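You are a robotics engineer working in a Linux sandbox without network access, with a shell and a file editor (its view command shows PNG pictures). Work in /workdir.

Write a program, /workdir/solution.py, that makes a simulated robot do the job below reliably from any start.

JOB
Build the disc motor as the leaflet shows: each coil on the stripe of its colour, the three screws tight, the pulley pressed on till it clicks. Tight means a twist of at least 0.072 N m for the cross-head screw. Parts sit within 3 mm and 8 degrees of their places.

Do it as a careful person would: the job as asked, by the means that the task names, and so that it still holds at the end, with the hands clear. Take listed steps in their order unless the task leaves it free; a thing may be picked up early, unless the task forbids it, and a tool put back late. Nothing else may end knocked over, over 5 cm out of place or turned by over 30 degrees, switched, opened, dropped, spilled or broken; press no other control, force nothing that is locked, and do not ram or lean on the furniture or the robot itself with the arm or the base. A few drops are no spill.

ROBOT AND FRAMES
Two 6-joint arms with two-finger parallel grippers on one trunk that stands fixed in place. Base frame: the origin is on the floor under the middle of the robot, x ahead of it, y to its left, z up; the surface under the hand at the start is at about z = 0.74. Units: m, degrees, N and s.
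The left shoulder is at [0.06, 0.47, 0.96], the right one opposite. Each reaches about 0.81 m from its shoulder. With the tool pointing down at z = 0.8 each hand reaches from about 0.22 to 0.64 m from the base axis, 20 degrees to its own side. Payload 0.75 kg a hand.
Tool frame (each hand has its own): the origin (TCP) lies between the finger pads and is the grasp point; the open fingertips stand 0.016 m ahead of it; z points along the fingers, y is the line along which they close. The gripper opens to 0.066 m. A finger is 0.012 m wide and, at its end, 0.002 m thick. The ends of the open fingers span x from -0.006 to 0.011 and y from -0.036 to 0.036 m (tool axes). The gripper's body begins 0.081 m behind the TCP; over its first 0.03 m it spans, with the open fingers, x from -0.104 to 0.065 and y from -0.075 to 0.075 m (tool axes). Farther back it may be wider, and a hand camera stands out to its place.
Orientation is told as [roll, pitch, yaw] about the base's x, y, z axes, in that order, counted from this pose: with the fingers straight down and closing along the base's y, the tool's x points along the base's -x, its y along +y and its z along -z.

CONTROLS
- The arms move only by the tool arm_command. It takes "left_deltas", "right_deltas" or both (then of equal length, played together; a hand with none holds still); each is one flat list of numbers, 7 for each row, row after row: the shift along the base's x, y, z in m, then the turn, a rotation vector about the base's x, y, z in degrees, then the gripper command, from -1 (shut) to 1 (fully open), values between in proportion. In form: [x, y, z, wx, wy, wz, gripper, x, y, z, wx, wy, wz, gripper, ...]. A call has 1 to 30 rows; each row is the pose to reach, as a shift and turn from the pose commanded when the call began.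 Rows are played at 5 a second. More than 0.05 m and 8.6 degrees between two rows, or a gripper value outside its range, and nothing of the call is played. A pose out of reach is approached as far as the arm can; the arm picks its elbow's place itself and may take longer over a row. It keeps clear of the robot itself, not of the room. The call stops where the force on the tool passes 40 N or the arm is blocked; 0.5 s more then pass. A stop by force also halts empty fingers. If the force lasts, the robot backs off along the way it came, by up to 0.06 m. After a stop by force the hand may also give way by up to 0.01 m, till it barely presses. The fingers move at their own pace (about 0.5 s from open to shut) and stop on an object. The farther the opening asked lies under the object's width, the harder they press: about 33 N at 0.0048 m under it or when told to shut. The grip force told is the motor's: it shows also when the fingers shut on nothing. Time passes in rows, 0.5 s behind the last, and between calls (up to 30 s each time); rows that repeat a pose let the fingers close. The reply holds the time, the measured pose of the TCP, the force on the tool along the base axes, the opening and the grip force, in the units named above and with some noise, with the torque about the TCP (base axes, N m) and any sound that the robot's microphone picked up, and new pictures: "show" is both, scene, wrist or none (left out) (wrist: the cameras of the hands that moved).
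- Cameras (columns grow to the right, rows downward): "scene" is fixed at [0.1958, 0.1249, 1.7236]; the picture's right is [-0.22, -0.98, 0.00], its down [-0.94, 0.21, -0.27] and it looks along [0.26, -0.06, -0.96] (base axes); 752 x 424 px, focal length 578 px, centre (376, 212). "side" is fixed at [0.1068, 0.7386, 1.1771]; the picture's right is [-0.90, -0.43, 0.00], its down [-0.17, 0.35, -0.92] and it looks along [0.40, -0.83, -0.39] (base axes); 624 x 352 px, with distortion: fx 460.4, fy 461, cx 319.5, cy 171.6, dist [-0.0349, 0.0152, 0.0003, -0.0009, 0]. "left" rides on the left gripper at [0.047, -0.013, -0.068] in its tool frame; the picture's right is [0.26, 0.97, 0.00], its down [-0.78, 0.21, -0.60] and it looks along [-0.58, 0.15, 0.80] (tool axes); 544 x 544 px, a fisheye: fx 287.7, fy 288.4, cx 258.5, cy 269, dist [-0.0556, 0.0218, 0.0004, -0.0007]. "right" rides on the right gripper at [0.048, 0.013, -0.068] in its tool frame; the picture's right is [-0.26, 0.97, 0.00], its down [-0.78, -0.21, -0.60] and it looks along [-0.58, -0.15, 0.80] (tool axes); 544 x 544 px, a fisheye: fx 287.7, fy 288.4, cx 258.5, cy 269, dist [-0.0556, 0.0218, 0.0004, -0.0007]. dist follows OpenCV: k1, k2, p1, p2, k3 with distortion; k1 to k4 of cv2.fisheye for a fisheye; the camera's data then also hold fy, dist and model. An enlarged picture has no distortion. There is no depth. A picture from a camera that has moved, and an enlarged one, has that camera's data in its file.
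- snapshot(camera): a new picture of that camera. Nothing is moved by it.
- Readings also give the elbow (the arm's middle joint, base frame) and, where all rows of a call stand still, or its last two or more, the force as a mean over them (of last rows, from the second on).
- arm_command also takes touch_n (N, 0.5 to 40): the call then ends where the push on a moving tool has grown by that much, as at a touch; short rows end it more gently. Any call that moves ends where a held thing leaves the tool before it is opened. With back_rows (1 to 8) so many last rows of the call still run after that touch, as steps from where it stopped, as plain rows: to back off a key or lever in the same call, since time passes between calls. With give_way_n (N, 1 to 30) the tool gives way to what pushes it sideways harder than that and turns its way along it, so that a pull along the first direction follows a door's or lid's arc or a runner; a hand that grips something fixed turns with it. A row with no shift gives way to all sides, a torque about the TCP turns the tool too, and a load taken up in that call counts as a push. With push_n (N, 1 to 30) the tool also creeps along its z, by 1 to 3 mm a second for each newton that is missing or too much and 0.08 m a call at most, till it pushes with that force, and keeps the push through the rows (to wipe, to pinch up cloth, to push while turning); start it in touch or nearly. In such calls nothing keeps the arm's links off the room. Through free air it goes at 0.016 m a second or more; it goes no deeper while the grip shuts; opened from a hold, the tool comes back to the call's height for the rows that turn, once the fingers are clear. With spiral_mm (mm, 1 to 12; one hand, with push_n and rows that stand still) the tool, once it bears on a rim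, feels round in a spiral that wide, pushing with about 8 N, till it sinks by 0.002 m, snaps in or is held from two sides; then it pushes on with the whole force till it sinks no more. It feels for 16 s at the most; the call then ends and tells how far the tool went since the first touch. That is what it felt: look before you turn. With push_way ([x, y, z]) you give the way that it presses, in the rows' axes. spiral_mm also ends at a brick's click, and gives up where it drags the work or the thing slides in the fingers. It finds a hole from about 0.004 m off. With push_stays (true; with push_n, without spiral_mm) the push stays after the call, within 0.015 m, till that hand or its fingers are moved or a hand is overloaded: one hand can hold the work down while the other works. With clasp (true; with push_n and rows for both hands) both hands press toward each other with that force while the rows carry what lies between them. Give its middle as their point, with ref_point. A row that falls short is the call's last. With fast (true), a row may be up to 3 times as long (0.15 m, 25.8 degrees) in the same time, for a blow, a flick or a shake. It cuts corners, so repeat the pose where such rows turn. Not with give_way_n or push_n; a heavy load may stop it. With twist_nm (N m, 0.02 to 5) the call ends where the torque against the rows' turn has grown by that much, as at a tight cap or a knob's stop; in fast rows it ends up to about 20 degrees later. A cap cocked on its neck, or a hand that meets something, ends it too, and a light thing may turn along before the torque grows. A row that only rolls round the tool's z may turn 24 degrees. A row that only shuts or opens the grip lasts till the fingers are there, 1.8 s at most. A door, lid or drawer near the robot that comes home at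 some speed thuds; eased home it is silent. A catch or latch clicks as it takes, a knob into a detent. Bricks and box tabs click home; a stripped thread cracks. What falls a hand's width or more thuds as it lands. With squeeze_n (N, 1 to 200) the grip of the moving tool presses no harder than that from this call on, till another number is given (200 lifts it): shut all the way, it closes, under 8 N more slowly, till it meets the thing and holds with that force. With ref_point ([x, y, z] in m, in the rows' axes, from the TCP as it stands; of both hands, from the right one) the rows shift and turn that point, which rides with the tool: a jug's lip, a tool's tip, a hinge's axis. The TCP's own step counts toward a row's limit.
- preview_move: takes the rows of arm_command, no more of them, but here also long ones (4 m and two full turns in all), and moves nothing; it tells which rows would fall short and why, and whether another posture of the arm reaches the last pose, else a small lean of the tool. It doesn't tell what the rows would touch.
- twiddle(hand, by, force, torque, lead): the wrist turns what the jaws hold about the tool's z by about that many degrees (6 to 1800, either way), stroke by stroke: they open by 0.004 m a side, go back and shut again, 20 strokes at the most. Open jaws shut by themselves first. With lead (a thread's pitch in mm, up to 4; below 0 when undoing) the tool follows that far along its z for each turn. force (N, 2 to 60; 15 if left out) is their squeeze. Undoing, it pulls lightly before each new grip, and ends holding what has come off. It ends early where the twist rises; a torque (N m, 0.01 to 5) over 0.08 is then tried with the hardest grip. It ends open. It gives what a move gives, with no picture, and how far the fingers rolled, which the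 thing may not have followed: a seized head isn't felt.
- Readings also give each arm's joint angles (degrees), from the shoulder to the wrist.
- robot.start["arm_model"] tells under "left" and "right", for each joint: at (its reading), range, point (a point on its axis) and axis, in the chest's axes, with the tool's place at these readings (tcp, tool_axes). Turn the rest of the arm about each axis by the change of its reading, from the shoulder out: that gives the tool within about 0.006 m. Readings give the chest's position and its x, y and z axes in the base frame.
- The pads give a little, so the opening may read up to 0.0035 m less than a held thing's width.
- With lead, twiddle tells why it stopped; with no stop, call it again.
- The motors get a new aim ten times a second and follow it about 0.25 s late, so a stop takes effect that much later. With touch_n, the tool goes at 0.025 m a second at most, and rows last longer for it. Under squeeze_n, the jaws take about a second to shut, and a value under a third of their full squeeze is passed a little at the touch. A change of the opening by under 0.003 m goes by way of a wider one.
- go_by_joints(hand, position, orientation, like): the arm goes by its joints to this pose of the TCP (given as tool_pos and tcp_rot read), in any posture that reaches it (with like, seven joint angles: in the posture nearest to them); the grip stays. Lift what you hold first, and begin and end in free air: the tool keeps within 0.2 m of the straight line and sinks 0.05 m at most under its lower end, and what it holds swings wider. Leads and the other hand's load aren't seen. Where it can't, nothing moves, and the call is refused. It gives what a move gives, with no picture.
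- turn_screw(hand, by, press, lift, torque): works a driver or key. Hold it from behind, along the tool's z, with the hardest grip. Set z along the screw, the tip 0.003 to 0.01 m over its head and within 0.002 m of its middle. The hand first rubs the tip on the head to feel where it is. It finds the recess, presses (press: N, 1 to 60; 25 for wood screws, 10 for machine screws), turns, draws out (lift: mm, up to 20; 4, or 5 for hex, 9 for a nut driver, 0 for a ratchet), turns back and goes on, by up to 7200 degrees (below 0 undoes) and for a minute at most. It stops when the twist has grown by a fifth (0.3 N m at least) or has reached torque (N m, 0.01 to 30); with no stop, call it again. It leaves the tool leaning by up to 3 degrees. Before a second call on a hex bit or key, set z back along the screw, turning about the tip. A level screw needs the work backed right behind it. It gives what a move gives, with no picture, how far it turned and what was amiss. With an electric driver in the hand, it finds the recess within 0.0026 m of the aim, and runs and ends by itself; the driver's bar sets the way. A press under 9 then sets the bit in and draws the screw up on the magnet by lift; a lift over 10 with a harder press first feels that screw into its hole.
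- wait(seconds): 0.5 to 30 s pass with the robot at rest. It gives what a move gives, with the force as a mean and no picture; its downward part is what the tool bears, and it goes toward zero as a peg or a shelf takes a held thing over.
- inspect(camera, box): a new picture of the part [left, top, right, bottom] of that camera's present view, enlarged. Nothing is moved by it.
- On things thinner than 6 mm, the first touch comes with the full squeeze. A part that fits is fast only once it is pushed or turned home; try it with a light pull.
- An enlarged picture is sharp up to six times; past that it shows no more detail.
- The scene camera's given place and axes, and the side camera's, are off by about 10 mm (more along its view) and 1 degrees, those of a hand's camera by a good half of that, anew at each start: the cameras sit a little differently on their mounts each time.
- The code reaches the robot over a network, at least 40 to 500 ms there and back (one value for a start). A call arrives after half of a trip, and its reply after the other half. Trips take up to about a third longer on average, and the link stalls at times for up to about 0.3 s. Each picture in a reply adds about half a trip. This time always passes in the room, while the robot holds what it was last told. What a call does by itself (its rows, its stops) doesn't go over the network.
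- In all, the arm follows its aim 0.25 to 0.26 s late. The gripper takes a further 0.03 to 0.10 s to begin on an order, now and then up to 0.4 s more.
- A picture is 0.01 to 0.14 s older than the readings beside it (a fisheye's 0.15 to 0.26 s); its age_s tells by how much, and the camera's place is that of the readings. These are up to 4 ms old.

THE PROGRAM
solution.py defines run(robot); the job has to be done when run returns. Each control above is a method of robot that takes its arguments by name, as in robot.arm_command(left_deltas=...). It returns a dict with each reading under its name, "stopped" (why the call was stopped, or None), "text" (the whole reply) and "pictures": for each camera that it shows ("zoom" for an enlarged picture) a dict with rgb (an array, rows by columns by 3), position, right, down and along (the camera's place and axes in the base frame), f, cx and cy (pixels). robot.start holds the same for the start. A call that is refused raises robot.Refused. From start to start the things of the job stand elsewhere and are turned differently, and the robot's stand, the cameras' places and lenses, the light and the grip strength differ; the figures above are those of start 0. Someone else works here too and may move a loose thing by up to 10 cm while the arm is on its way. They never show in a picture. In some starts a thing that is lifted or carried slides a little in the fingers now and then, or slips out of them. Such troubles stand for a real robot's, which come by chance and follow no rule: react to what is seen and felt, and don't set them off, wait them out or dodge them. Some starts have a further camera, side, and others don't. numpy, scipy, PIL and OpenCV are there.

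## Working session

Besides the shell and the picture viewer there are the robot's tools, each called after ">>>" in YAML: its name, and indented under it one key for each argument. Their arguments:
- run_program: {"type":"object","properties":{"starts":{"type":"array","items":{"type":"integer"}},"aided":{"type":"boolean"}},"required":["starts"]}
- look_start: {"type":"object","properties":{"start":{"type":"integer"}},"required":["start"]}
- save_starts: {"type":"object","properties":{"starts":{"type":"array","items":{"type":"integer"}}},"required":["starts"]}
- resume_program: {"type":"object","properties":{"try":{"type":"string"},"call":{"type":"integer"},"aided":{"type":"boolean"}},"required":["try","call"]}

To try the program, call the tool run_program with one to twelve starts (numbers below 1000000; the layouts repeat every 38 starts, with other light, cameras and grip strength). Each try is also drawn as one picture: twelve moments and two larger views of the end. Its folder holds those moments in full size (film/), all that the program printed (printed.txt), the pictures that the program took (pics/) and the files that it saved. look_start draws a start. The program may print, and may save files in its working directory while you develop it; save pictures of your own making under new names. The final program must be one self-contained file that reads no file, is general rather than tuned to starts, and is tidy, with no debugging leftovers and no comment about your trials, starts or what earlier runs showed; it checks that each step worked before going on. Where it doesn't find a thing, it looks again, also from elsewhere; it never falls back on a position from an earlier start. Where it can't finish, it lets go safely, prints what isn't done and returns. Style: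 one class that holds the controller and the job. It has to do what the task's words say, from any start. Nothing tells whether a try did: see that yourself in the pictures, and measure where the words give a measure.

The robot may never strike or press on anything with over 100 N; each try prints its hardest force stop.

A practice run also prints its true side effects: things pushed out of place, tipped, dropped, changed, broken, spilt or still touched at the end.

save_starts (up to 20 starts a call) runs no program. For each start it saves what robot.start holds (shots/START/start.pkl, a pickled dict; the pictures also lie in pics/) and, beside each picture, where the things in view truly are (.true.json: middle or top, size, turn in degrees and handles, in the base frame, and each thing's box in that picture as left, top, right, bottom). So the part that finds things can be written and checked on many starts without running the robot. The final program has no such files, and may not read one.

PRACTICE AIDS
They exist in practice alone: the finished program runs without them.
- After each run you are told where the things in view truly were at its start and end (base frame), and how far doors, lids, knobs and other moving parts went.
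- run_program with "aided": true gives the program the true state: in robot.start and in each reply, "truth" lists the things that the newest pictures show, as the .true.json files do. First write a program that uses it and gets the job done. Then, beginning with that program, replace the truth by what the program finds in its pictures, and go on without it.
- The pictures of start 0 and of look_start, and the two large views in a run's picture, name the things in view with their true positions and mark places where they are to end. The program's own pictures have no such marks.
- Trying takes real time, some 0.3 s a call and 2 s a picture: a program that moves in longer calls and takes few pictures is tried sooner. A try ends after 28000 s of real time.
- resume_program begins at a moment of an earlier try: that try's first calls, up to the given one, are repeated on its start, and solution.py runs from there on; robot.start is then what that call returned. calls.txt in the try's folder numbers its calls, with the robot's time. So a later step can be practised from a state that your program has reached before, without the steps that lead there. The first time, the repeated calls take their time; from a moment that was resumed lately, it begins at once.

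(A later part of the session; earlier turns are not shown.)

```bash
cd /workdir && cat src/n_look.py src/o_plan.py
```

```text
    # ------------------------------------------------------------------------------------------------ looking

    def look(self, arm, point=None, radius=None):
        """A picture from the hand's camera; with a point, one enlarged to that radius around it."""
        if point is None:
            picture = self.call("snapshot", camera=arm.hand)["pictures"][arm.hand]
        else:
            whole = make_view(self.robot.start["pictures"][arm.hand], 1)
            whole.at = tool_of(arm) @ true_camera(arm)
            half = int(np.clip(whole.focal[0] * radius / np.linalg.norm(point - whole.at[:3, 3]), 46, 170))
            u, v = np.clip(project(whole, point), half, whole.size - half).astype(int).tolist()
            picture = self.call("inspect", camera=arm.hand, box=[u - half, v - half, u + half, v + half])["pictures"]["zoom"]
        view = make_view(picture, arm.white)
        read = shifted(arm.read, view.told[:3, 3] - apply(arm.read, arm.camera[:3, 3]))
        view.arm, view.q, view.gap, view.lens = arm, joints(arm, read), arm.gap, inv(read @ arm.camera) @ view.told
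        return register(arm, view)

    def viewpoint(self, arm, point, distance, taste):
        """A pose from which the hand's camera has a point in plain sight, the best by taste(tool, joints)."""
        sight = true_camera(arm)[:3, 3] + unit((-0.22, -0.004 * arm.camera[1, 3], 1)) * distance
        options = []
        for aside, tilt, spin in product((0, -35, 35), range(-10, 70, 10), range(-150, 180, 30)):
            rot = tool_axes(heading(point - arm.shoulder) + aside, tilt, spin)
            tool = pose(rot, point - rot @ sight)
            q = joints_for(arm, tool)
            if freedom(q) > 5:
                options.append((strain(q) / 2 + taste(tool, q), tool))
        obstacles = self.obstacles([arm.held])
        for _, tool in sorted(options, key=lambda option: option[0]):
            if self.room(arm, tool, obstacles, OPEN) > 18:
                return tool
        return None

    def sight_fingers(self, arm, view):
        found = fit(finger_shape(view.gap), view.tool, [view_with(view, screens=np.zeros((0, 3, 3)))], firmness(8, 1),
                    (3, 1.5, 0.8) if any(s.q is None for s in arm.sightings) else (12, 7, 4, 2, 0.8), 300)
        if found.score > 0.45:
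            arm.sightings.append(sighting(view, found, np.eye(4), firmness(0.3, 0.4)))
        return found

    def sight_base(self, arm, view, guess=None):
        """Fits the base and its board in a view, and learns the arm's errors from that."""
        shape, firm = base_shape(self.stripes), firmness(15, 4)
        found = fit(shape, self.base if guess is None else guess, [view], firm, (18, 9, 4, 2), 300)
        if found.score < 0.55 and span(view.at[:3, 3], self.base[:3, 3]) < 260:
            other = find_base(view)
            near = span(other.at[:3, 3], self.base[:3, 3]) < 60 and angle(other.at[:3, 0], self.base[:3, 0]) < 15
            found = other if near and other.score > found.score else found
        arm.sightings = [s for s in arm.sightings if s.q is not view.q]
        self.note('base', arm.hand, found.score, found.count, offset(found.at, self.base) * DEG)
        if found.score > 0.45 and found.count > 120:
            found = fit(joined(shape, board_shape()), found.at, [view], firm, (4, 1.5), 900)
            arm.sightings.append(sighting(view, found, self.base, firmness(0.3, 0.15), view.q))
        calibrate(arm)

    def furnish(self, shape, step):
        """Takes note of something that stays where it is."""
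        self.furniture, self.fixed = np.r_[self.furniture, shape.faces], np.r_[self.fixed, dots(shape, step)]

    def find_board(self):
        for x, y, tilt in ((330, 170, 5), (400, 260, 10), (300, 130, 15)):
            views = []
            for arm in self.arms:
                self.travel(arm, pose(tool_axes(0, tilt), (x, y * np.sign(arm.shoulder[1]), 1010)), OPEN)
            for arm in self.arms:
                view = self.look(arm)
                arm.white = view.white = rough_white(view)
                self.sight_fingers(arm, view)
                calibrate(arm)
                views.append(register(arm, view))
            finds = [find_base(view) for view in views]
            best = max(finds, key=lambda found: found.score * min(1, found.count / 250))
            if best.score > 0.4:
                self.base = spun(heading(best.at[:3, 0]), (*best.at[:2, 3], BOARD))
                self.furnish(placed(joined(base_shape(), fixtures_shape()), self.base), 3)
                for view, found in zip(views, finds):
                    near = found.score > 0.4 and span(found.at[:3, 3], best.at[:3, 3]) < 60
                    self.sight_base(view.arm, view, found.at if near else None)
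                return views
        raise RuntimeError("the motor's base is nowhere to be seen")

    def glance(self, arm, point, distance, spin=None, opening=OPEN):
        """Goes to take a picture of the place round a point, from above and with the wrist spun so if it can."""
        def taste(tool, q):
            spun_off = angle(tool[:3, 0], -X) / 40 if spin is None else (np.degrees(q[5]) - spin) / 25
            return (angle(tool[:3, 2], -UP) / 25) ** 2 + spun_off ** 2
        tool = self.viewpoint(arm, point, distance, taste)
        if tool is None:
            return []
        self.take_turn(arm)
        self.travel(arm, tool, opening)
        return [self.look(arm)]

    def rounds(self, arm):
        """The points that an arm looks at to see its half of the table."""
        side = np.sign(arm.shoulder[1])
        return [self.base[:3, 3] + (x, side * y, 0) for x, y in ((110, 90), (-120, 90), (-120, 280), (110, 280))]

    def survey(self):
        """Calibrates both arms on the base, and takes pictures of all that lies on and around the board."""
        for arm in self.arms:
            self.take_over(arm)
        views = self.find_board()
        for arm in self.arms[::-1]:
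            stops = [(self.base[:3, 3], 210, spin, opening) for spin, opening in ((-100, 30), (20, 10), (110, OPEN))]
            for k, stop in enumerate(stops + [(point, 270) for point in self.rounds(arm)]):
                for view in self.glance(arm, *stop):
                    if k < len(stops):
                        self.sight_fingers(arm, view)
                    self.sight_base(arm, view)
                    views.append(view)
            own = [register(arm, view) for view in views if view.arm is arm]
            arm.white = board_white(own, self.base)
            for view in own:
                self.sight_base(arm, register(arm, view))
        return [register(view.arm, view) for view in views]

    def take_stock(self, views):
        """Reads the stripes, and finds the leaflet and the parts."""
        self.stripes = read_stripes(views, self.base)
        self.steps = leaflet_steps(self.stripes)
        leaflet = find_leaflet(views, self.base)
        if leaflet is not None:
            self.furnish(placed(leaflet_shape(), leaflet), 7)
        for thing in self.things:
            self.locate(thing.kind, views)

    def known_faces(self, without=None):
        parts = [apply(t.at, t.kind.shape.faces) for t in self.things if t.at is not None and t is not without]
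        return np.concatenate([self.furniture] + parts)

    def locate(self, kind, views, doubted=()):
        """Finds missing parts of a kind in these views, but not at the doubted poses; tells if there were any."""
        missing = [t for t in self.things if t.kind is kind and t.at is None]
        taken = [t.at for t in self.things if t.kind is kind and t.at is not None] + list(doubted)
        poses = find_parts(views, self.base, kind, len(missing), self.known_faces(), taken) if missing else []
        for thing, at in zip(missing, poses):
            thing.at, thing.views = at, best_views(views, at[:3, 3], 4)
            self.note('found', kind.name, (inv(self.base) @ at)[:3, 3].round(), at[:3, 2])
        return bool(poses)

    def lose(self, thing, near):
        thing.at, thing.last = None, near[:3, 3]

    def search(self, thing, slots=()):
        """Looks for a part round the place where it was last, and then all over the table, from other sides each time; at
        last in the slot that it may have fallen into."""
        self.searches += 1
        views, turned = [], (0, 70, -70)[self.searches % 3]
        doubted = [at for at in self.misses if sum(span(at[:3, 3], other[:3, 3]) < 10 for other in self.misses) > 1]
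        tours = [[(arm, point, turned) for point in self.rounds(arm)] for arm in self.arms]
        if thing.last is not None:
            arm, point = min(self.arms, key=lambda arm: span(arm.shoulder, thing.last)), np.r_[thing.last[:2], BOARD]
            tours.insert(0, [(arm, point, turned / 2 + spin) for spin in (-70, 70)])
        for tour in tours:
            for arm, point, spin in tour:
                views += self.glance(arm, point, 270, spin)
            if self.locate(thing.kind, views, doubted):
                return
        self.misses = []
        for slot in slots if thing.last is not None else ():
            arm, point = tours[0][0][0], apply(self.base, slot.seat[:3, 3])
            if slot.kind is thing.kind and span(point, thing.last) < 25 and self.glance(arm, point, 130, turned):
                self.check(arm, thing, slot, self.sight_work(arm), 0.5)
        if thing.at is None:
            raise RuntimeError("a %s is nowhere to be seen" % thing.kind.name)


    # ------------------------------------------------------------------------------------------------ planning

    def effort(self, arm, tool):
        if tool[2, 2] > -0.3:
            return math.inf
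        q = joints_for(arm, tool)
        return strain(q) + (angle(tool[:3, 2], -UP) / 30) ** 2 if freedom(q) > 0 else math.inf

    def crowding(self, tool, gap, obstacles):
        """What it costs that the hand comes near to things at a pose and on its way there."""
        near, least = clearance(self.base, obstacles, tool, gap), np.array([-0.5, 2]) - self.leeway
        if all(near > least):
            near = np.minimum(near, clearance(self.base, obstacles, tool @ pose(None, -UP * 15), gap))
        return (max(0, 3.5 - near[0]) / 1.5) ** 2 + (max(0, 12 - near[1]) / 4) ** 2 if all(near > least) else math.inf

    def seatings(self, slots):
        """Gives the ways in which an arm can take a part, held so, to one of these slots."""
        def endings(arm, hold):
            ends = [Record(slot=slot, seat=self.base @ slot.seat @ spun(way)) for slot in slots for way in turns(slot.kind)]
            for end in ends:
                end.tool = shifted(end.seat, UP * end.slot.until) @ inv(hold)
                end.cost = self.effort(arm, end.tool)
            return ends
        return endings

    def reach(self, arm, point, tilt):
        rot = tool_axes(heading(point - arm.shoulder), tilt)
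        return self.effort(arm, pose(rot, point - rot @ TIP))

    def free_spots(self, thing, seat, arm):
        """Places with room to set a thing down, and what it costs for this arm to take it on from there to a seat."""
        kind, obstacles = thing.kind, self.obstacles([thing])
        points = apply(self.base, grid_of(np.arange(-145, 100, 20), np.arange(-380, 400, 20), 0)).reshape(-1, 3)
        points[:, 2] = ground(self.base, points)
        foot = 20 if kind is ROTOR else kind.radius
        room = np.minimum(*(cKDTree(some[:, :2]).query(points[:, :2])[0] - size
                            for some, size in ((obstacles, foot), (obstacles[obstacles[:, 2] > BOARD + 15], kind.radius))))
        free = (room > 14) & (abs(off_board(self.base, points)) > foot + 8)
        seated = {tilt: self.reach(arm, seat + UP * kind.top, tilt) for tilt in (5, 15, 25, 35)}
        spots = [Record(point=point, cost=min(self.reach(arm, point + UP * kind.top * 1.5, tilt) / 2 + min(cost, 12)
                                              for tilt, cost in seated.items()) + (max(0, 40 - spare) / 15) ** 2)
                 for point, spare in zip(points[free], room[free])]
        return [spot for spot in spots if spot.cost < 30 and span(spot.point, thing.at[:3, 3]) > 30]

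    def stagings(self, thing, slots, taker):
        """Gives the ways in which an arm can set a part, held so, down where and how the taker can go on with it: upright,
        or lying with its top towards the taker."""
        kind, tables = thing.kind, {}
        spots = self.free_spots(thing, apply(self.base, slots[0].seat[:3, 3]), taker)
        rots = np.array([tool_axes(way, tilt) for way in range(0, 360, 15) for tilt in range(-50, 55, 5)])
        for arm in self.arms:
            tables[arm.hand] = chosen = []
            for spot in sorted(spots, key=lambda spot: spot.cost + min(self.reach(arm, spot.point + UP * kind.top * 1.5, t) for t in (10, 30))):
                if len(chosen) < 5 and all(span(spot.point, other.point) > 50 for other, _ in chosen):
                    chosen.append((spot, np.array([self.effort(arm, pose(rot, spot.point + UP * (kind.top + 15))) for rot in rots])))

        def endings(arm, hold):
            axes, ends = rots @ hold[:3, 2], []
            tilts = np.degrees(np.arccos(np.clip(abs(axes[:, 2]) if kind.flips else axes[:, 2], -1, 1)))
            for spot, efforts in tables[arm.hand]:
                towards = axes @ unit((taker.shoulder - spot.point) * (1, 1, 0))
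                lying = 11 + 6 * (1 - (abs(towards) if kind.flips else towards)) + ((tilts - 90) / 12) ** 2
                outlook = np.where(tilts <= kind.rights, (tilts / 24) ** 2, np.where(kind.lies & (abs(tilts - 90) < 20), lying, np.inf))
                costs = spot.cost + efforts / 2 + outlook
                for k in np.argsort(costs)[:6]:
                    seat = resting(self.base, kind, rots[k] @ hold[:3, :3], spot.point)
                    ends.append(Record(slot=None, seat=seat, tool=shifted(seat, UP) @ inv(hold), cost=costs[k], onward=spot.cost))
            return ends
        return endings

    def ending(self, ends, gap, obstacles):
        return cheapest(ends, lambda end: self.crowding(end.tool, gap + 5, obstacles), 14)

    def plan(self, thing, endings, pitches, skews=((0, 0),), without=None):
        """The best way to take a thing up and bring it to one of the endings, if there is any."""
        kind, obstacles, options = thing.kind, self.obstacles([thing, without]), []
        for arm, grip, pitch in product(self.arms, kind.grips, range(-pitches, pitches + 1, 5)):
            tools = [thing.at @ spun(way) @ holding(grip, pitch, *skew) for way in turns(kind) for skew in skews]
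            takes = [Record(cost=effort / 2 + (14 - play) / 8, tool=tool, opening=grip.width + play + np.max(skews) / 5)
                     for tool, effort in ((tool, self.effort(arm, tool)) for tool in tools) if effort < 40 for play in (14, 8)]
            if takes:
                hold = right_way_up(kind, inv(holding(grip, pitch)), -UP)
                ends = endings(arm, hold)
                least = min(take.cost for take in takes) + min([end.cost for end in ends] + [math.inf])
                options.append(Record(cost=least + min(abs(pitch) / 40, 1.6) ** 2 + grip.cost, least=least, arm=arm, grip=grip,
                                      hold=hold, takes=takes, ends=ends, endings=endings, thing=thing))

        def extra(option):
            option.take = cheapest(option.takes, lambda take: self.crowding(take.tool, take.opening, obstacles), 14 * len(skews))
            if option.take.cost == math.inf:
                return math.inf
            option.end = self.ending(option.ends, option.grip.width, obstacles)
            return option.take.cost + option.end.cost - option.least
        return cheapest(options, extra, 150)

    def relay(self, thing, slots, taker, skews):
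        """The best way to bring a thing to a free spot, with the cost of the way on from there."""
        kind = thing.kind
        plan = self.plan(thing, self.stagings(thing, slots, taker), 120 if kind.lies else kind.pitches, skews)
        if plan.cost < math.inf:
            there = Record(kind=kind, at=settled(self.base, kind, plan.end.seat))
            onward = self.plan(there, self.seatings(slots), kind.pitches, without=thing).cost
            plan.cost += min(onward, 25 + plan.end.onward) - plan.end.onward + 2 + 6 * thing.relays + 20 * (kind.rights < 10)
        return plan

    def best_plan(self, thing, slots):
        """Straight to its slot where that is easy, else by way of a free spot; with a skew grip if nothing else will do."""
        twists = (0, 13, -13, 25, -25) if thing.kind.period else (0, 7)
        for skews in ([(0, 0)], [(14, 0), (-14, 0)], [(26, 0), (-26, 0)], list(product((0, 8, -8, 19, -19, 33, -33), twists))):
            plan = self.plan(thing, self.seatings(slots), thing.kind.pitches, skews)
            if plan.cost > 7:
                plan = min([plan] + [self.relay(thing, slots, arm, skews) for arm in self.arms], key=lambda plan: plan.cost)
            if plan.cost < math.inf:
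                break
        return plan
```

```bash
cd /workdir && cat src/p_take.py src/s_job.py src/z_run.py src/f_find.py
```

```text
    # ------------------------------------------------------------------------------------------------ taking

    def examine(self, arm, thing):
        """Where a loose part is, as the hand sees it from close by; None if it isn't near where it was."""
        kind, before = thing.kind, thing.at
        view = self.look(arm, before[:3, 3], kind.radius + 16)
        view = view_with(view, screens=np.r_[view.screens, self.known_faces(thing)])
        around = [shifted(before, (x, y, 0)) for x in range(-9, 10, 3) for y in range(-9, 10, 3) if x * x + y * y < 100]
        anyhow = [at @ spun(spin) for at in (before, before @ pose(turn(X, 1))) for spin in kind.spins]
        anyhow += [resting(self.base, kind, rot, before[:3, 3]) for rot in attitudes(kind)]
        found = Record(score=0.0)
        for guesses, reach in (([before @ spun(spin) for spin in kind.spins[:2]], 2), (around, 0.8), (anyhow, min(kind.blob / 2, 12))):
            other = recognise([view], kind, guesses, reach, thing.views)
            found = other if other.score > found.score + 0.02 else found
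            self.note('examine', reach, kind.name, arm.hand, other.score, other.count, (other.at - before)[:3, 3], other.at[:3, 2])
            if found.score > 0.68:
                break
        if found.score < kind.sure:
            return None
        thing.views = thing.views[-4:] + [view]
        return lined_up(kind, right_way_up(kind, found.at, before[:3, 2]), before)

    def widest(self, arm, tool, obstacles, least):
        """The widest opening, of at least so much, for which there is room at a pose."""
        return next((gap for gap in (OPEN, 52, 40) if gap > least and self.room(arm, tool, obstacles, gap) > 5), least)

    def take(self, plan):
        """Picks a part up as planned, unless it turns out to lie otherwise; tells whether it did."""
        arm, thing, kind = plan.arm, plan.thing, plan.thing.kind
        obstacles, nearest = self.obstacles([thing]), apply(inv(plan.take.tool) @ thing.at, kind.hull.corners)[:, 2].min()
        over = self.backed(arm, plan.take.tool, np.clip(TIP[2] - nearest + 18, 28, 46))
        self.take_turn(arm)
        self.travel(arm, over, self.widest(arm, over, obstacles, plan.take.opening))
        seen = self.examine(arm, thing)
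        if seen is None:
            self.misses.append(thing.at)
            self.lose(thing, thing.at)
            return False
        tool, change = seen @ inv(thing.at) @ plan.take.tool, offset(seen, thing.at)
        rest = resting(self.base, kind, seen[:3, :3], seen[:3, 3])
        thing.at = rest if rest[2, 3] > seen[2, 3] - 3 else seen
        spare = min(clearance(self.base, obstacles, shifted(tool, (thing.at - seen)[:3, 3]), plan.take.opening)) + self.leeway
        doubtful = np.linalg.norm(change[:3]) > 10 or np.linalg.norm(change[3:]) > 0.15 or spare < -1.5
        thing.rethinks = (thing.rethinks + 1) * doubtful
        if 0 < thing.rethinks < 3 or spare < -4 or freedom(joints_for(arm, tool)) < -3:
            return False
        point, thing.rethinks = TIP - UP * plan.grip.depth, 0
        self.glide(arm, shifted(tool, UP * 0.5), opening=plan.take.opening)
        self.settle(arm, point, apply(tool, point), 1.0 if kind is SCREW else 1.5, (-1.6, 1.2), 4)
        self.note(' at grip', (apply(tool_of(arm), point) - apply(tool, point)), offset(tool_of(arm), tool)[3:] * 57.3)
        self.grip(arm, plan.grip.width + 3, 0, squeeze_n=200)
        self.note(' gap', arm.gap, plan.grip.width, self.reply[arm.hand + '_finger_force'])
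        if arm.gap < 0.6 * plan.grip.width:
            self.grip(arm, plan.take.opening)
            self.glide(arm, over, 18)
            raise RuntimeError("the fingers missed the %s" % kind.name)
        arm.held, arm.hold = thing, shifted(plan.hold, (inv(tool_of(arm)) @ tool)[:3, 3] * (1, 0, 1))
        thing.at = lined_up(kind, right_way_up(kind, thing.at, (tool @ plan.hold)[:3, 2]), tool @ plan.hold)
        self.glide(arm, true_tool(arm, self.lifted(arm, tool_of(arm), tool[2, 3] + (55 if kind is DRIVER else 30))))
        self.note(' gap', arm.gap, plan.grip.width)
        return True

    def sight_hold(self, arm, around=None):
        """Measures how the hand holds its part, in a close view that it gives back. Faces around it may hide some of it."""
        kind = arm.held.kind
        close = self.look(arm, apply(tool_of(arm), arm.hold[:3, 3]), kind.radius + 6)
        view = close if around is None else view_with(close, screens=np.r_[close.screens, around])
        pivot = pose(None, TIP - UP * 3)
        near = [(0, 0, 0), (4, 0, 1.5), (-4, 0, 1.5), (4, 0, -1.5), (-4, 0, -1.5), (12, 0, 0), (-12, 0, 0)]
        for moves in (near, list(product((0, -15, 15, -35, 35, -60, 60), (0, -4, 4), (0, -5, 5, 10)))):
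            guesses = [view.tool @ pivot @ pose(turn(Y, pitch), (x, 0, z)) @ inv(pivot) @ arm.hold for pitch, x, z in moves]
            firm = firmness((2, 0.7, 2), np.array((2, 4, 2)) * (1 if moves is near else 2.5), view.tool[:3, :3])
            found = best_fit(kind.shape, guesses, [view], firm, (3, 1.6, 0.9) if moves is near else (4, 3, 2, 1.4, 0.9), 400)
            self.note(' hold', found.score, found.count, offset(inv(view.tool) @ found.at, arm.hold) * DEG)
            if found.score > 0.5:
                break
        if found.score > 0.3:
            arm.hold = inv(view.tool) @ found.at
        return close

    # ------------------------------------------------------------------------------------------------ the job

    def open_points(self, slots):
        return [slot for slot in slots if slot.thing is None or slot.kind in (SCREW, PULLEY) and not slot.fast]

    def fasten(self, slots):
        if slots[0].kind is PULLEY:
            return self.press(slots[0])
        high = [slot for slot in slots if slot.cross is None]
        return self.run_down(high[0]) if high else self.tighten(slots)

    def advance(self, slots):
        """Does the next thing that a step of the leaflet needs."""
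        for arm in self.arms:
            if arm.held:
                self.put_aside(arm)
        empty = [slot for slot in slots if slot.thing is None]
        if not empty:
            return self.fasten(self.open_points(slots))
        things = [thing for thing in self.things if not thing.fitted and any(slot.kind is thing.kind for slot in empty)]
        plans = [self.best_plan(thing, [slot for slot in empty if slot.kind is thing.kind]) for thing in things if thing.at is not None]
        plan = min(plans + [Record(cost=math.inf)], key=lambda plan: plan.cost)
        missing = [thing for thing in things if thing.at is None]
        if missing and (plan.cost == math.inf or missing[0].last is not None):
            return self.search(missing[0], empty)
        if plan.cost == math.inf:
            self.leeway = min(self.leeway + 2.5, 5)
            self.lose(things[0], things[0].at)
            raise RuntimeError("no grip is found for the %s" % things[0].kind.name)
        self.note('PLAN', plan.thing.kind.name, plan.arm.hand, plan.cost, (inv(self.base) @ plan.thing.at)[:3, 3].round(), 'tilt', int(angle(plan.thing.at[:3, 2], UP)), 'w', plan.grip.width, np.degrees(joints_for(plan.arm, plan.take.tool)).round(), np.degrees(joints_for(plan.arm, plan.end.tool)).round(), plan.end.slot.name if plan.end.slot else (inv(self.base) @ plan.end.seat)[:3, 3].round())
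        if self.take(plan):
            self.deliver(plan)
            self.leeway = 0.0

    def complete(self, slots):
        """Works at a step of the leaflet till it is done, taking setbacks as they come."""
        for _ in range(10 + 6 * len(slots)):
            if not self.open_points(slots):
                return
            try:
                self.advance(slots)
            except Exception as setback:
                print("Setback:", setback)
        if self.open_points(slots):
            raise RuntimeError("too many setbacks")

    def withdraw(self):
        """Sets down whatever is still held, and takes both hands away from the work."""
        for arm in sorted(self.arms, key=lambda arm: arm.held is None) * 2:
            try:
                if arm.held:
                    self.put_aside(arm)
                self.park(arm)
            except Exception as setback:
                print("Setback:", setback)

    def build(self):
        try:
            self.take_stock(self.survey())
            for slots in self.steps:
                self.complete(slots)
        except Exception as failure:
            print("Giving up:", failure)
        self.withdraw()
        left = [slot.name + (" (in, but not fast)" if slot.thing else "") for slots in self.steps for slot in self.open_points(slots)]
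        print("Not done: " + ", ".join(left) if left else "The motor is built.")


def run(robot):
    MotorBuilder(robot).build()
# ---------------------------------------------------------------------------------------------------- finding


def hidden_pixels(view, faces):
    mask = np.zeros(view.rgb.shape[:2], np.uint8)
    sizes = np.linalg.norm(faces - np.roll(faces, 1, 1), axis=2).max(1)
    for some, n in ((faces[sizes <= 30], 1), (faces[sizes > 30], 6)):
        share = np.arange(n)[:, None, None, None] / n
        rims = project(view, some * (1 - share) + np.roll(some, -1, 1) * share)
        for rim in rims.transpose(1, 2, 0, 3).reshape(-1, 3 * n, 2).round().astype(np.int32):
            cv2.fillPoly(mask, [rim], 255)
    return cv2.dilate(mask, np.ones((5, 5), np.uint8))


def shown(view, points):
    """The pixels of an array of points, and whether they are in plain sight."""
    pixels = project(view, points)
    return pixels, in_frame(view, pixels) & (sample(hidden_pixels(view, view.screens), pixels) == 0)


def votes(views, measure, points):
    """The mean, over the views that show them, of a measure of the picture at an array of points."""
    total, weight = 0.0, 0.15
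    for view in views:
        pixels, seen = shown(view, points)
        near = seen * np.minimum(250 / np.linalg.norm(points - view.at[:3, 3], axis=-1), 1.3) ** 2
        total, weight = total + near * sample(measure(view).astype(np.float32), pixels), weight + near
    return total / weight


def painted(*paints):
    return lambda view: np.max([suits(view.rgb / view.white, paint) for paint in paints], axis=0)


def rough_white(view):
    rgb = view.rgb[::4, ::4].reshape(-1, 3)
    return np.percentile(rgb[(rgb.min(1) > 0.55 * rgb.max(1)) & (rgb.max(1) > 60)], 35, axis=0)


def find_base(view):
    """Looks for the star of six stripes, and fits the base there."""
    x, y, k = np.arange(150, 800, 3.0), np.arange(-550, 550, 3.0), np.arange(-30, 31) * 3.0
    vivid = votes([view], painted(RED, YELLOW, BLUE), grid_of(x, y, BOARD + 12))
    radius, way = np.hypot(k[:, None], k[None]), np.degrees(np.arctan2(k[None], k[:, None]))
    peaks = []
    for yaw in (0, 15, -30, -15):
        stripe = (abs(np.radians(wrap(way - yaw - 30, 60))) * radius < 8) & (radius > 30) & (radius < 72)
        match = cv2.filter2D(vivid, -1, stripe / stripe.sum() - (radius < 90) / (radius < 90).sum())
        for _ in range(2):
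            i, j = np.unravel_index(match.argmax(), match.shape)
            peaks.append((match[i, j], x[i], y[j], yaw))
            cv2.circle(match, (int(j), int(i)), 12, 0, -1)
    guesses = [spun(yaw + more, (x, y, BOARD)) for _, x, y, yaw in sorted(peaks)[-4:] for more in (0, 60)]
    found = best_fit(base_shape(), guesses, [view], firmness(20, 5), (24, 14, 8, 4, 2), 300)
    x0, x1, y0, y1 = BOARD_EDGES
    inside = grid_of(np.linspace(x0, x1, 12), np.linspace(y0, y1, 24), 0)

    def greenness(at):
        return suits(sample(view.rgb, project(view, apply(at, inside))) / view.white, GREEN).mean()

    found.at = min((found.at @ spun(way) for way in POSTS), key=greenness)
    return found


def board_white(views, base):
    x0, x1, y0, y1 = BOARD_EDGES
    grid, colours = grid_of(np.arange(x0 + 10, x1 - 10, 8), np.arange(y0 + 10, y1 - 10, 8), 0), []
    for view in views:
        pixels, seen = shown(view, apply(base, grid))
        colours.append(sample(view.rgb, pixels)[seen & (np.linalg.norm(grid, axis=-1) > 90)])
    return np.median(np.concatenate(colours), axis=0)


def read_stripes(views, base):
    """The colour of the stripe under each core."""
    points = np.array([apply(base @ spun(way), grid_of(np.arange(48, 70, 3), np.arange(-5, 6, 5), 12)).reshape(-1, 3)
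                       for way in CORES])
    return tuple(np.array(list(COILS))[np.argmax([votes(views, painted(paint), points).mean(1) for paint in COILS], axis=0)])


def find_leaflet(views, base):
    """The middle of the leaflet's foot: the near edge of the big patch beyond the board that isn't table."""
    x, y = np.arange(BOARD_EDGES[1] + 4, 300, 2.0), np.arange(-450, 450, 2.0)
    patch = votes(views, lambda view: 1 - painted(GREEN)(view), apply(base, grid_of(x, y, TABLE - BOARD))) > 0.55
    patch = cv2.morphologyEx(patch.astype(np.uint8), cv2.MORPH_OPEN, np.ones((21, 21), np.uint8))
    y, foot = y[patch.any(0)], x[patch.argmax(0)[patch.any(0)]]
    if len(y) < 100:
        return None
    on = abs(y - np.median(y)) < 150
    for tolerance in (15, 6, 6):
        line = np.polyfit(y[on], foot[on], 1)
        on = abs(np.polyval(line, y) - foot) < tolerance
    middle = (y[on].min() + y[on].max()) / 2
    return base @ spun(-math.degrees(math.atan(line[0])), (np.polyval(line, middle), middle, TABLE - BOARD))


def evidence(kind):
    """A measure of how much each pixel of a view looks like a part of this kind."""
    def dark_spots(view):
        light, green = view.rgb[..., 1], painted(GREEN)(view)
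        disc = cv2.getStructuringElement(cv2.MORPH_ELLIPSE, (21, 21))
        darker = ramp(1 - light / (cv2.morphologyEx(light, cv2.MORPH_CLOSE, disc) + 1), 0.12, 0.4)
        return np.maximum(darker * (1 - green), cv2.morphologyEx(green, cv2.MORPH_BLACKHAT, disc))

    def edginess(view):
        grey = np.log(view.rgb[..., 0] + view.rgb[..., 1] + 30)
        return ramp(cv2.morphologyEx(grey, cv2.MORPH_GRADIENT, np.ones((5, 5), np.uint8)), 0.08, 0.3)

    def wound(view):
        flange = painted(kind.paint)(view)
        return np.maximum(flange, painted(WIRE)(view) * cv2.dilate(flange, np.ones((19, 19), np.uint8)))

    return dark_spots if kind is SCREW else edginess if kind.paint == ANY else wound if kind.paint in COILS else painted(kind.paint)


def spots(views, base, kind, count, known):
    """The places, clear of the known faces, where the views best agree that something looks like a part of this kind."""
    corner, size, measure = np.array([-230, -440]), kind.blob, evidence(kind)
    points = apply(base, grid_of(np.arange(corner[0], 290, 2), np.arange(corner[1], 500, 2), 0))
    points[..., 2] = ground(base, points)
    layers = [votes(views, measure, points + UP * height) for height in kind.heights]
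    weight, out = np.max([cv2.GaussianBlur(layer, (0, 0), size / 3.3) - cv2.GaussianBlur(layer, (0, 0), size * 0.7)
                          for layer in layers], axis=0), []
    if kind.paint == ANY:
        for face in ((apply(inv(base), known)[..., :2] - corner) / 2).round().astype(np.int32):
            cv2.polylines(cv2.fillPoly(weight, [face[:, ::-1].copy()], 0), [face[:, ::-1].copy()], True, 0, 4)
    least = max(0.03, 0.25 * weight.max())
    while len(out) < count and weight.max() > least:
        i, j = np.unravel_index(weight.argmax(), weight.shape)
        out.append(points[i, j])
        cv2.circle(weight, (int(j), int(i)), int(size * 0.85), 0, -1)
    return out


def attitudes(kind):
    """The ways in which a part may be turned when it rests somewhere: upright, leaning, lying or upside down."""
    leans = [(0, 0)] + [(kind.lean, way) for way in range(0, 360, 60)]
    if kind.lies:
        leans += [(82.5, way) for way in range(0, 360, 30)] if kind is SCREW else [(90, way) for way in range(0, 180, 30)]
    leans += [(180, 0)] * (kind is SCREW or kind is PLATE)
    return [turn(polar(1, way), tilt) @ turn(UP, spin) for tilt, way in leans for spin in kind.spins[::1 + (tilt == 90)]]


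def best_views(views, point, count):
    """The nearest views that show a point, from different sides as far as possible."""
    left = [view for view in views if in_frame(view, project(view, point), 14) and unhidden(view.screens, view.at[:3, 3], point[None])[0]]
    chosen = []
    while left and len(chosen) < count:
        def merit(view):
            apart = min([angle(view.at[:3, 3] - point, other.at[:3, 3] - point) for other in chosen] + [25])
            return view.focal[0] / np.linalg.norm(view.at[:3, 3] - point) * (apart + 15)
        chosen.append(left.pop(int(np.argmax([merit(view) for view in left]))))
    return chosen


def near_view(view, point, radius):
    """The view with only those screens that may hide something within a radius of a point."""
    sight = point - view.at[:3, 3]
    corners = view.screens - view.at[:3, 3]
    middle, size = corners.mean(1), np.linalg.norm(corners - corners.mean(1, keepdims=True), axis=2).max(1, initial=0)
    return view_with(view, screens=view.screens[np.linalg.norm(np.cross(middle, unit(sight)), axis=1) < radius + size])


def strip_support(at, views):
    """How well the views bear out that a coil has its pale strip on top, along its x, and nothing like it below."""
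    support, weight = 0.0, 0.3
    for view, side in product(views, (1, -1)):
        facing = unit(view.at[:3, 3] - at[:3, 3]) @ at[:3, 2] * side
        points = apply(at, grid_of(np.array([-8.5, 0, 8.5]), np.array([-8.5, 0, 8.5]), 9.3 * side)).reshape(9, 3)[[1, 7, 3, 5]]
        if facing > 0.2 and unhidden(view.screens, view.at[:3, 3], points).all():
            rgb = sample(view.rgb, project(view, points[None]))[0] / view.white
            vivid = np.ptp(rgb, axis=1) / (rgb.max(1) + 0.05)
            paler = 1 - vivid[:2].sum() / (vivid[2:].sum() + 0.02)
            support += facing * (min(paler, 0.4) - 0.15 if side > 0 else 0.15 - min(abs(paler), 0.4))
            weight += facing
    return support / weight


def rests_flat(at):
    return abs(at[2, 2]) > 0.99999 or abs(at[2, 2]) < 1e-4


def recognise(views, kind, guesses, reach, older=()):
    """The pose, within reach of one of the guesses, in which a part of this kind best explains the views. A guess that
    stands or lies flat keeps its height and its tilt, and is the likelier for it."""
    views = [near_view(view, np.mean([guess[:3, 3] for guess in guesses], axis=0), kind.radius + 20) for view in views]

    def firm(at):
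        if not rests_flat(at):
            return firmness(reach + 1, 15)
        if abs(at[2, 2]) > 0.5:
            return firmness((reach + 1, reach + 1, 0.6), (0.25, 0.25, 2 if kind is DRIVER else 15))
        return firmness((reach + 1, reach + 1, 0.6), (15, 0.25, 15), np.c_[at[:3, 2], np.cross(UP, at[:3, 2]), UP])

    def merit(one):
        colours = one.score if kind.paint == ANY else np.mean([likeness(kind.shape, one.at, view) for view in views])
        return (one.score + colours) / 2 - 0.05 * (not rests_flat(one.prior))

    found = best_fit(kind.shape, guesses, views, firm, np.geomspace(1.3 * reach + 1.5, 1.5, 6), 160, merit)
    if kind.paint in COILS and found.score > kind.sure:
        at = flattened(found.at) if rests_flat(found.prior) else found.at
        ways = [best_fit(kind.shape, [at @ pose(turn(X, flip) @ turn(UP, spin))], views, firm, (2.5, 1.5), 120, merit)
                for flip in (0, 180) for spin in (0, 90)]
        found = max(ways, key=lambda way: way.score + strip_support(way.at, views + list(older)))
    found.at = right_way_up(kind, flattened(found.at) if rests_flat(found.prior) else found.at)
    return found


def find_parts(views, base, kind, count, known, taken):
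    """Up to count poses of parts of a kind: in their holders, or wherever the views show one. Known are the faces of all
    else that stands about, and taken the poses of the parts of this kind that are accounted for."""
    finds, masked = [], [view_with(view, screens=np.r_[view.screens, known]) for view in views]
    places = [[base @ home @ spun(spin) for spin in kind.spins] for home in kind.homes]
    for stage in range(2):
        finds += [recognise(best_views(masked, guesses[0][:3, 3] + UP * min(kind.top, 8), 3), kind, guesses, min(kind.blob / 2, 12))
                  for guesses in places]
        poses = []
        for found in sorted(finds, key=lambda found: -found.score):
            if found.score > kind.sure and all(np.linalg.norm(found.at[:3, 3] - at[:3, 3]) > 1.3 * kind.blob for at in poses + taken):
                poses.append(found.at)
        if len(poses) >= count or stage:
            return poses[:count]
        places = [[resting(base, kind, rot, point) for rot in attitudes(kind)] for point in spots(masked, base, kind, 2 * count + 1, known)]


def cross_angle(view, at):
    """By how many degrees, of 90, the dark slots in a screw's head are turned in the room."""
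    points = np.array([ring(radius, 7 + radius, 72) for radius in (2.3, 2.6)]) @ swing(UP, at[:3, 2]).T + at[:3, 3]
    shade = np.log(sample(view.rgb, project(view, points)).mean((0, 2)) + 5)
    return -np.angle(-np.fft.fft(shade)[4], deg=True) / 4
```

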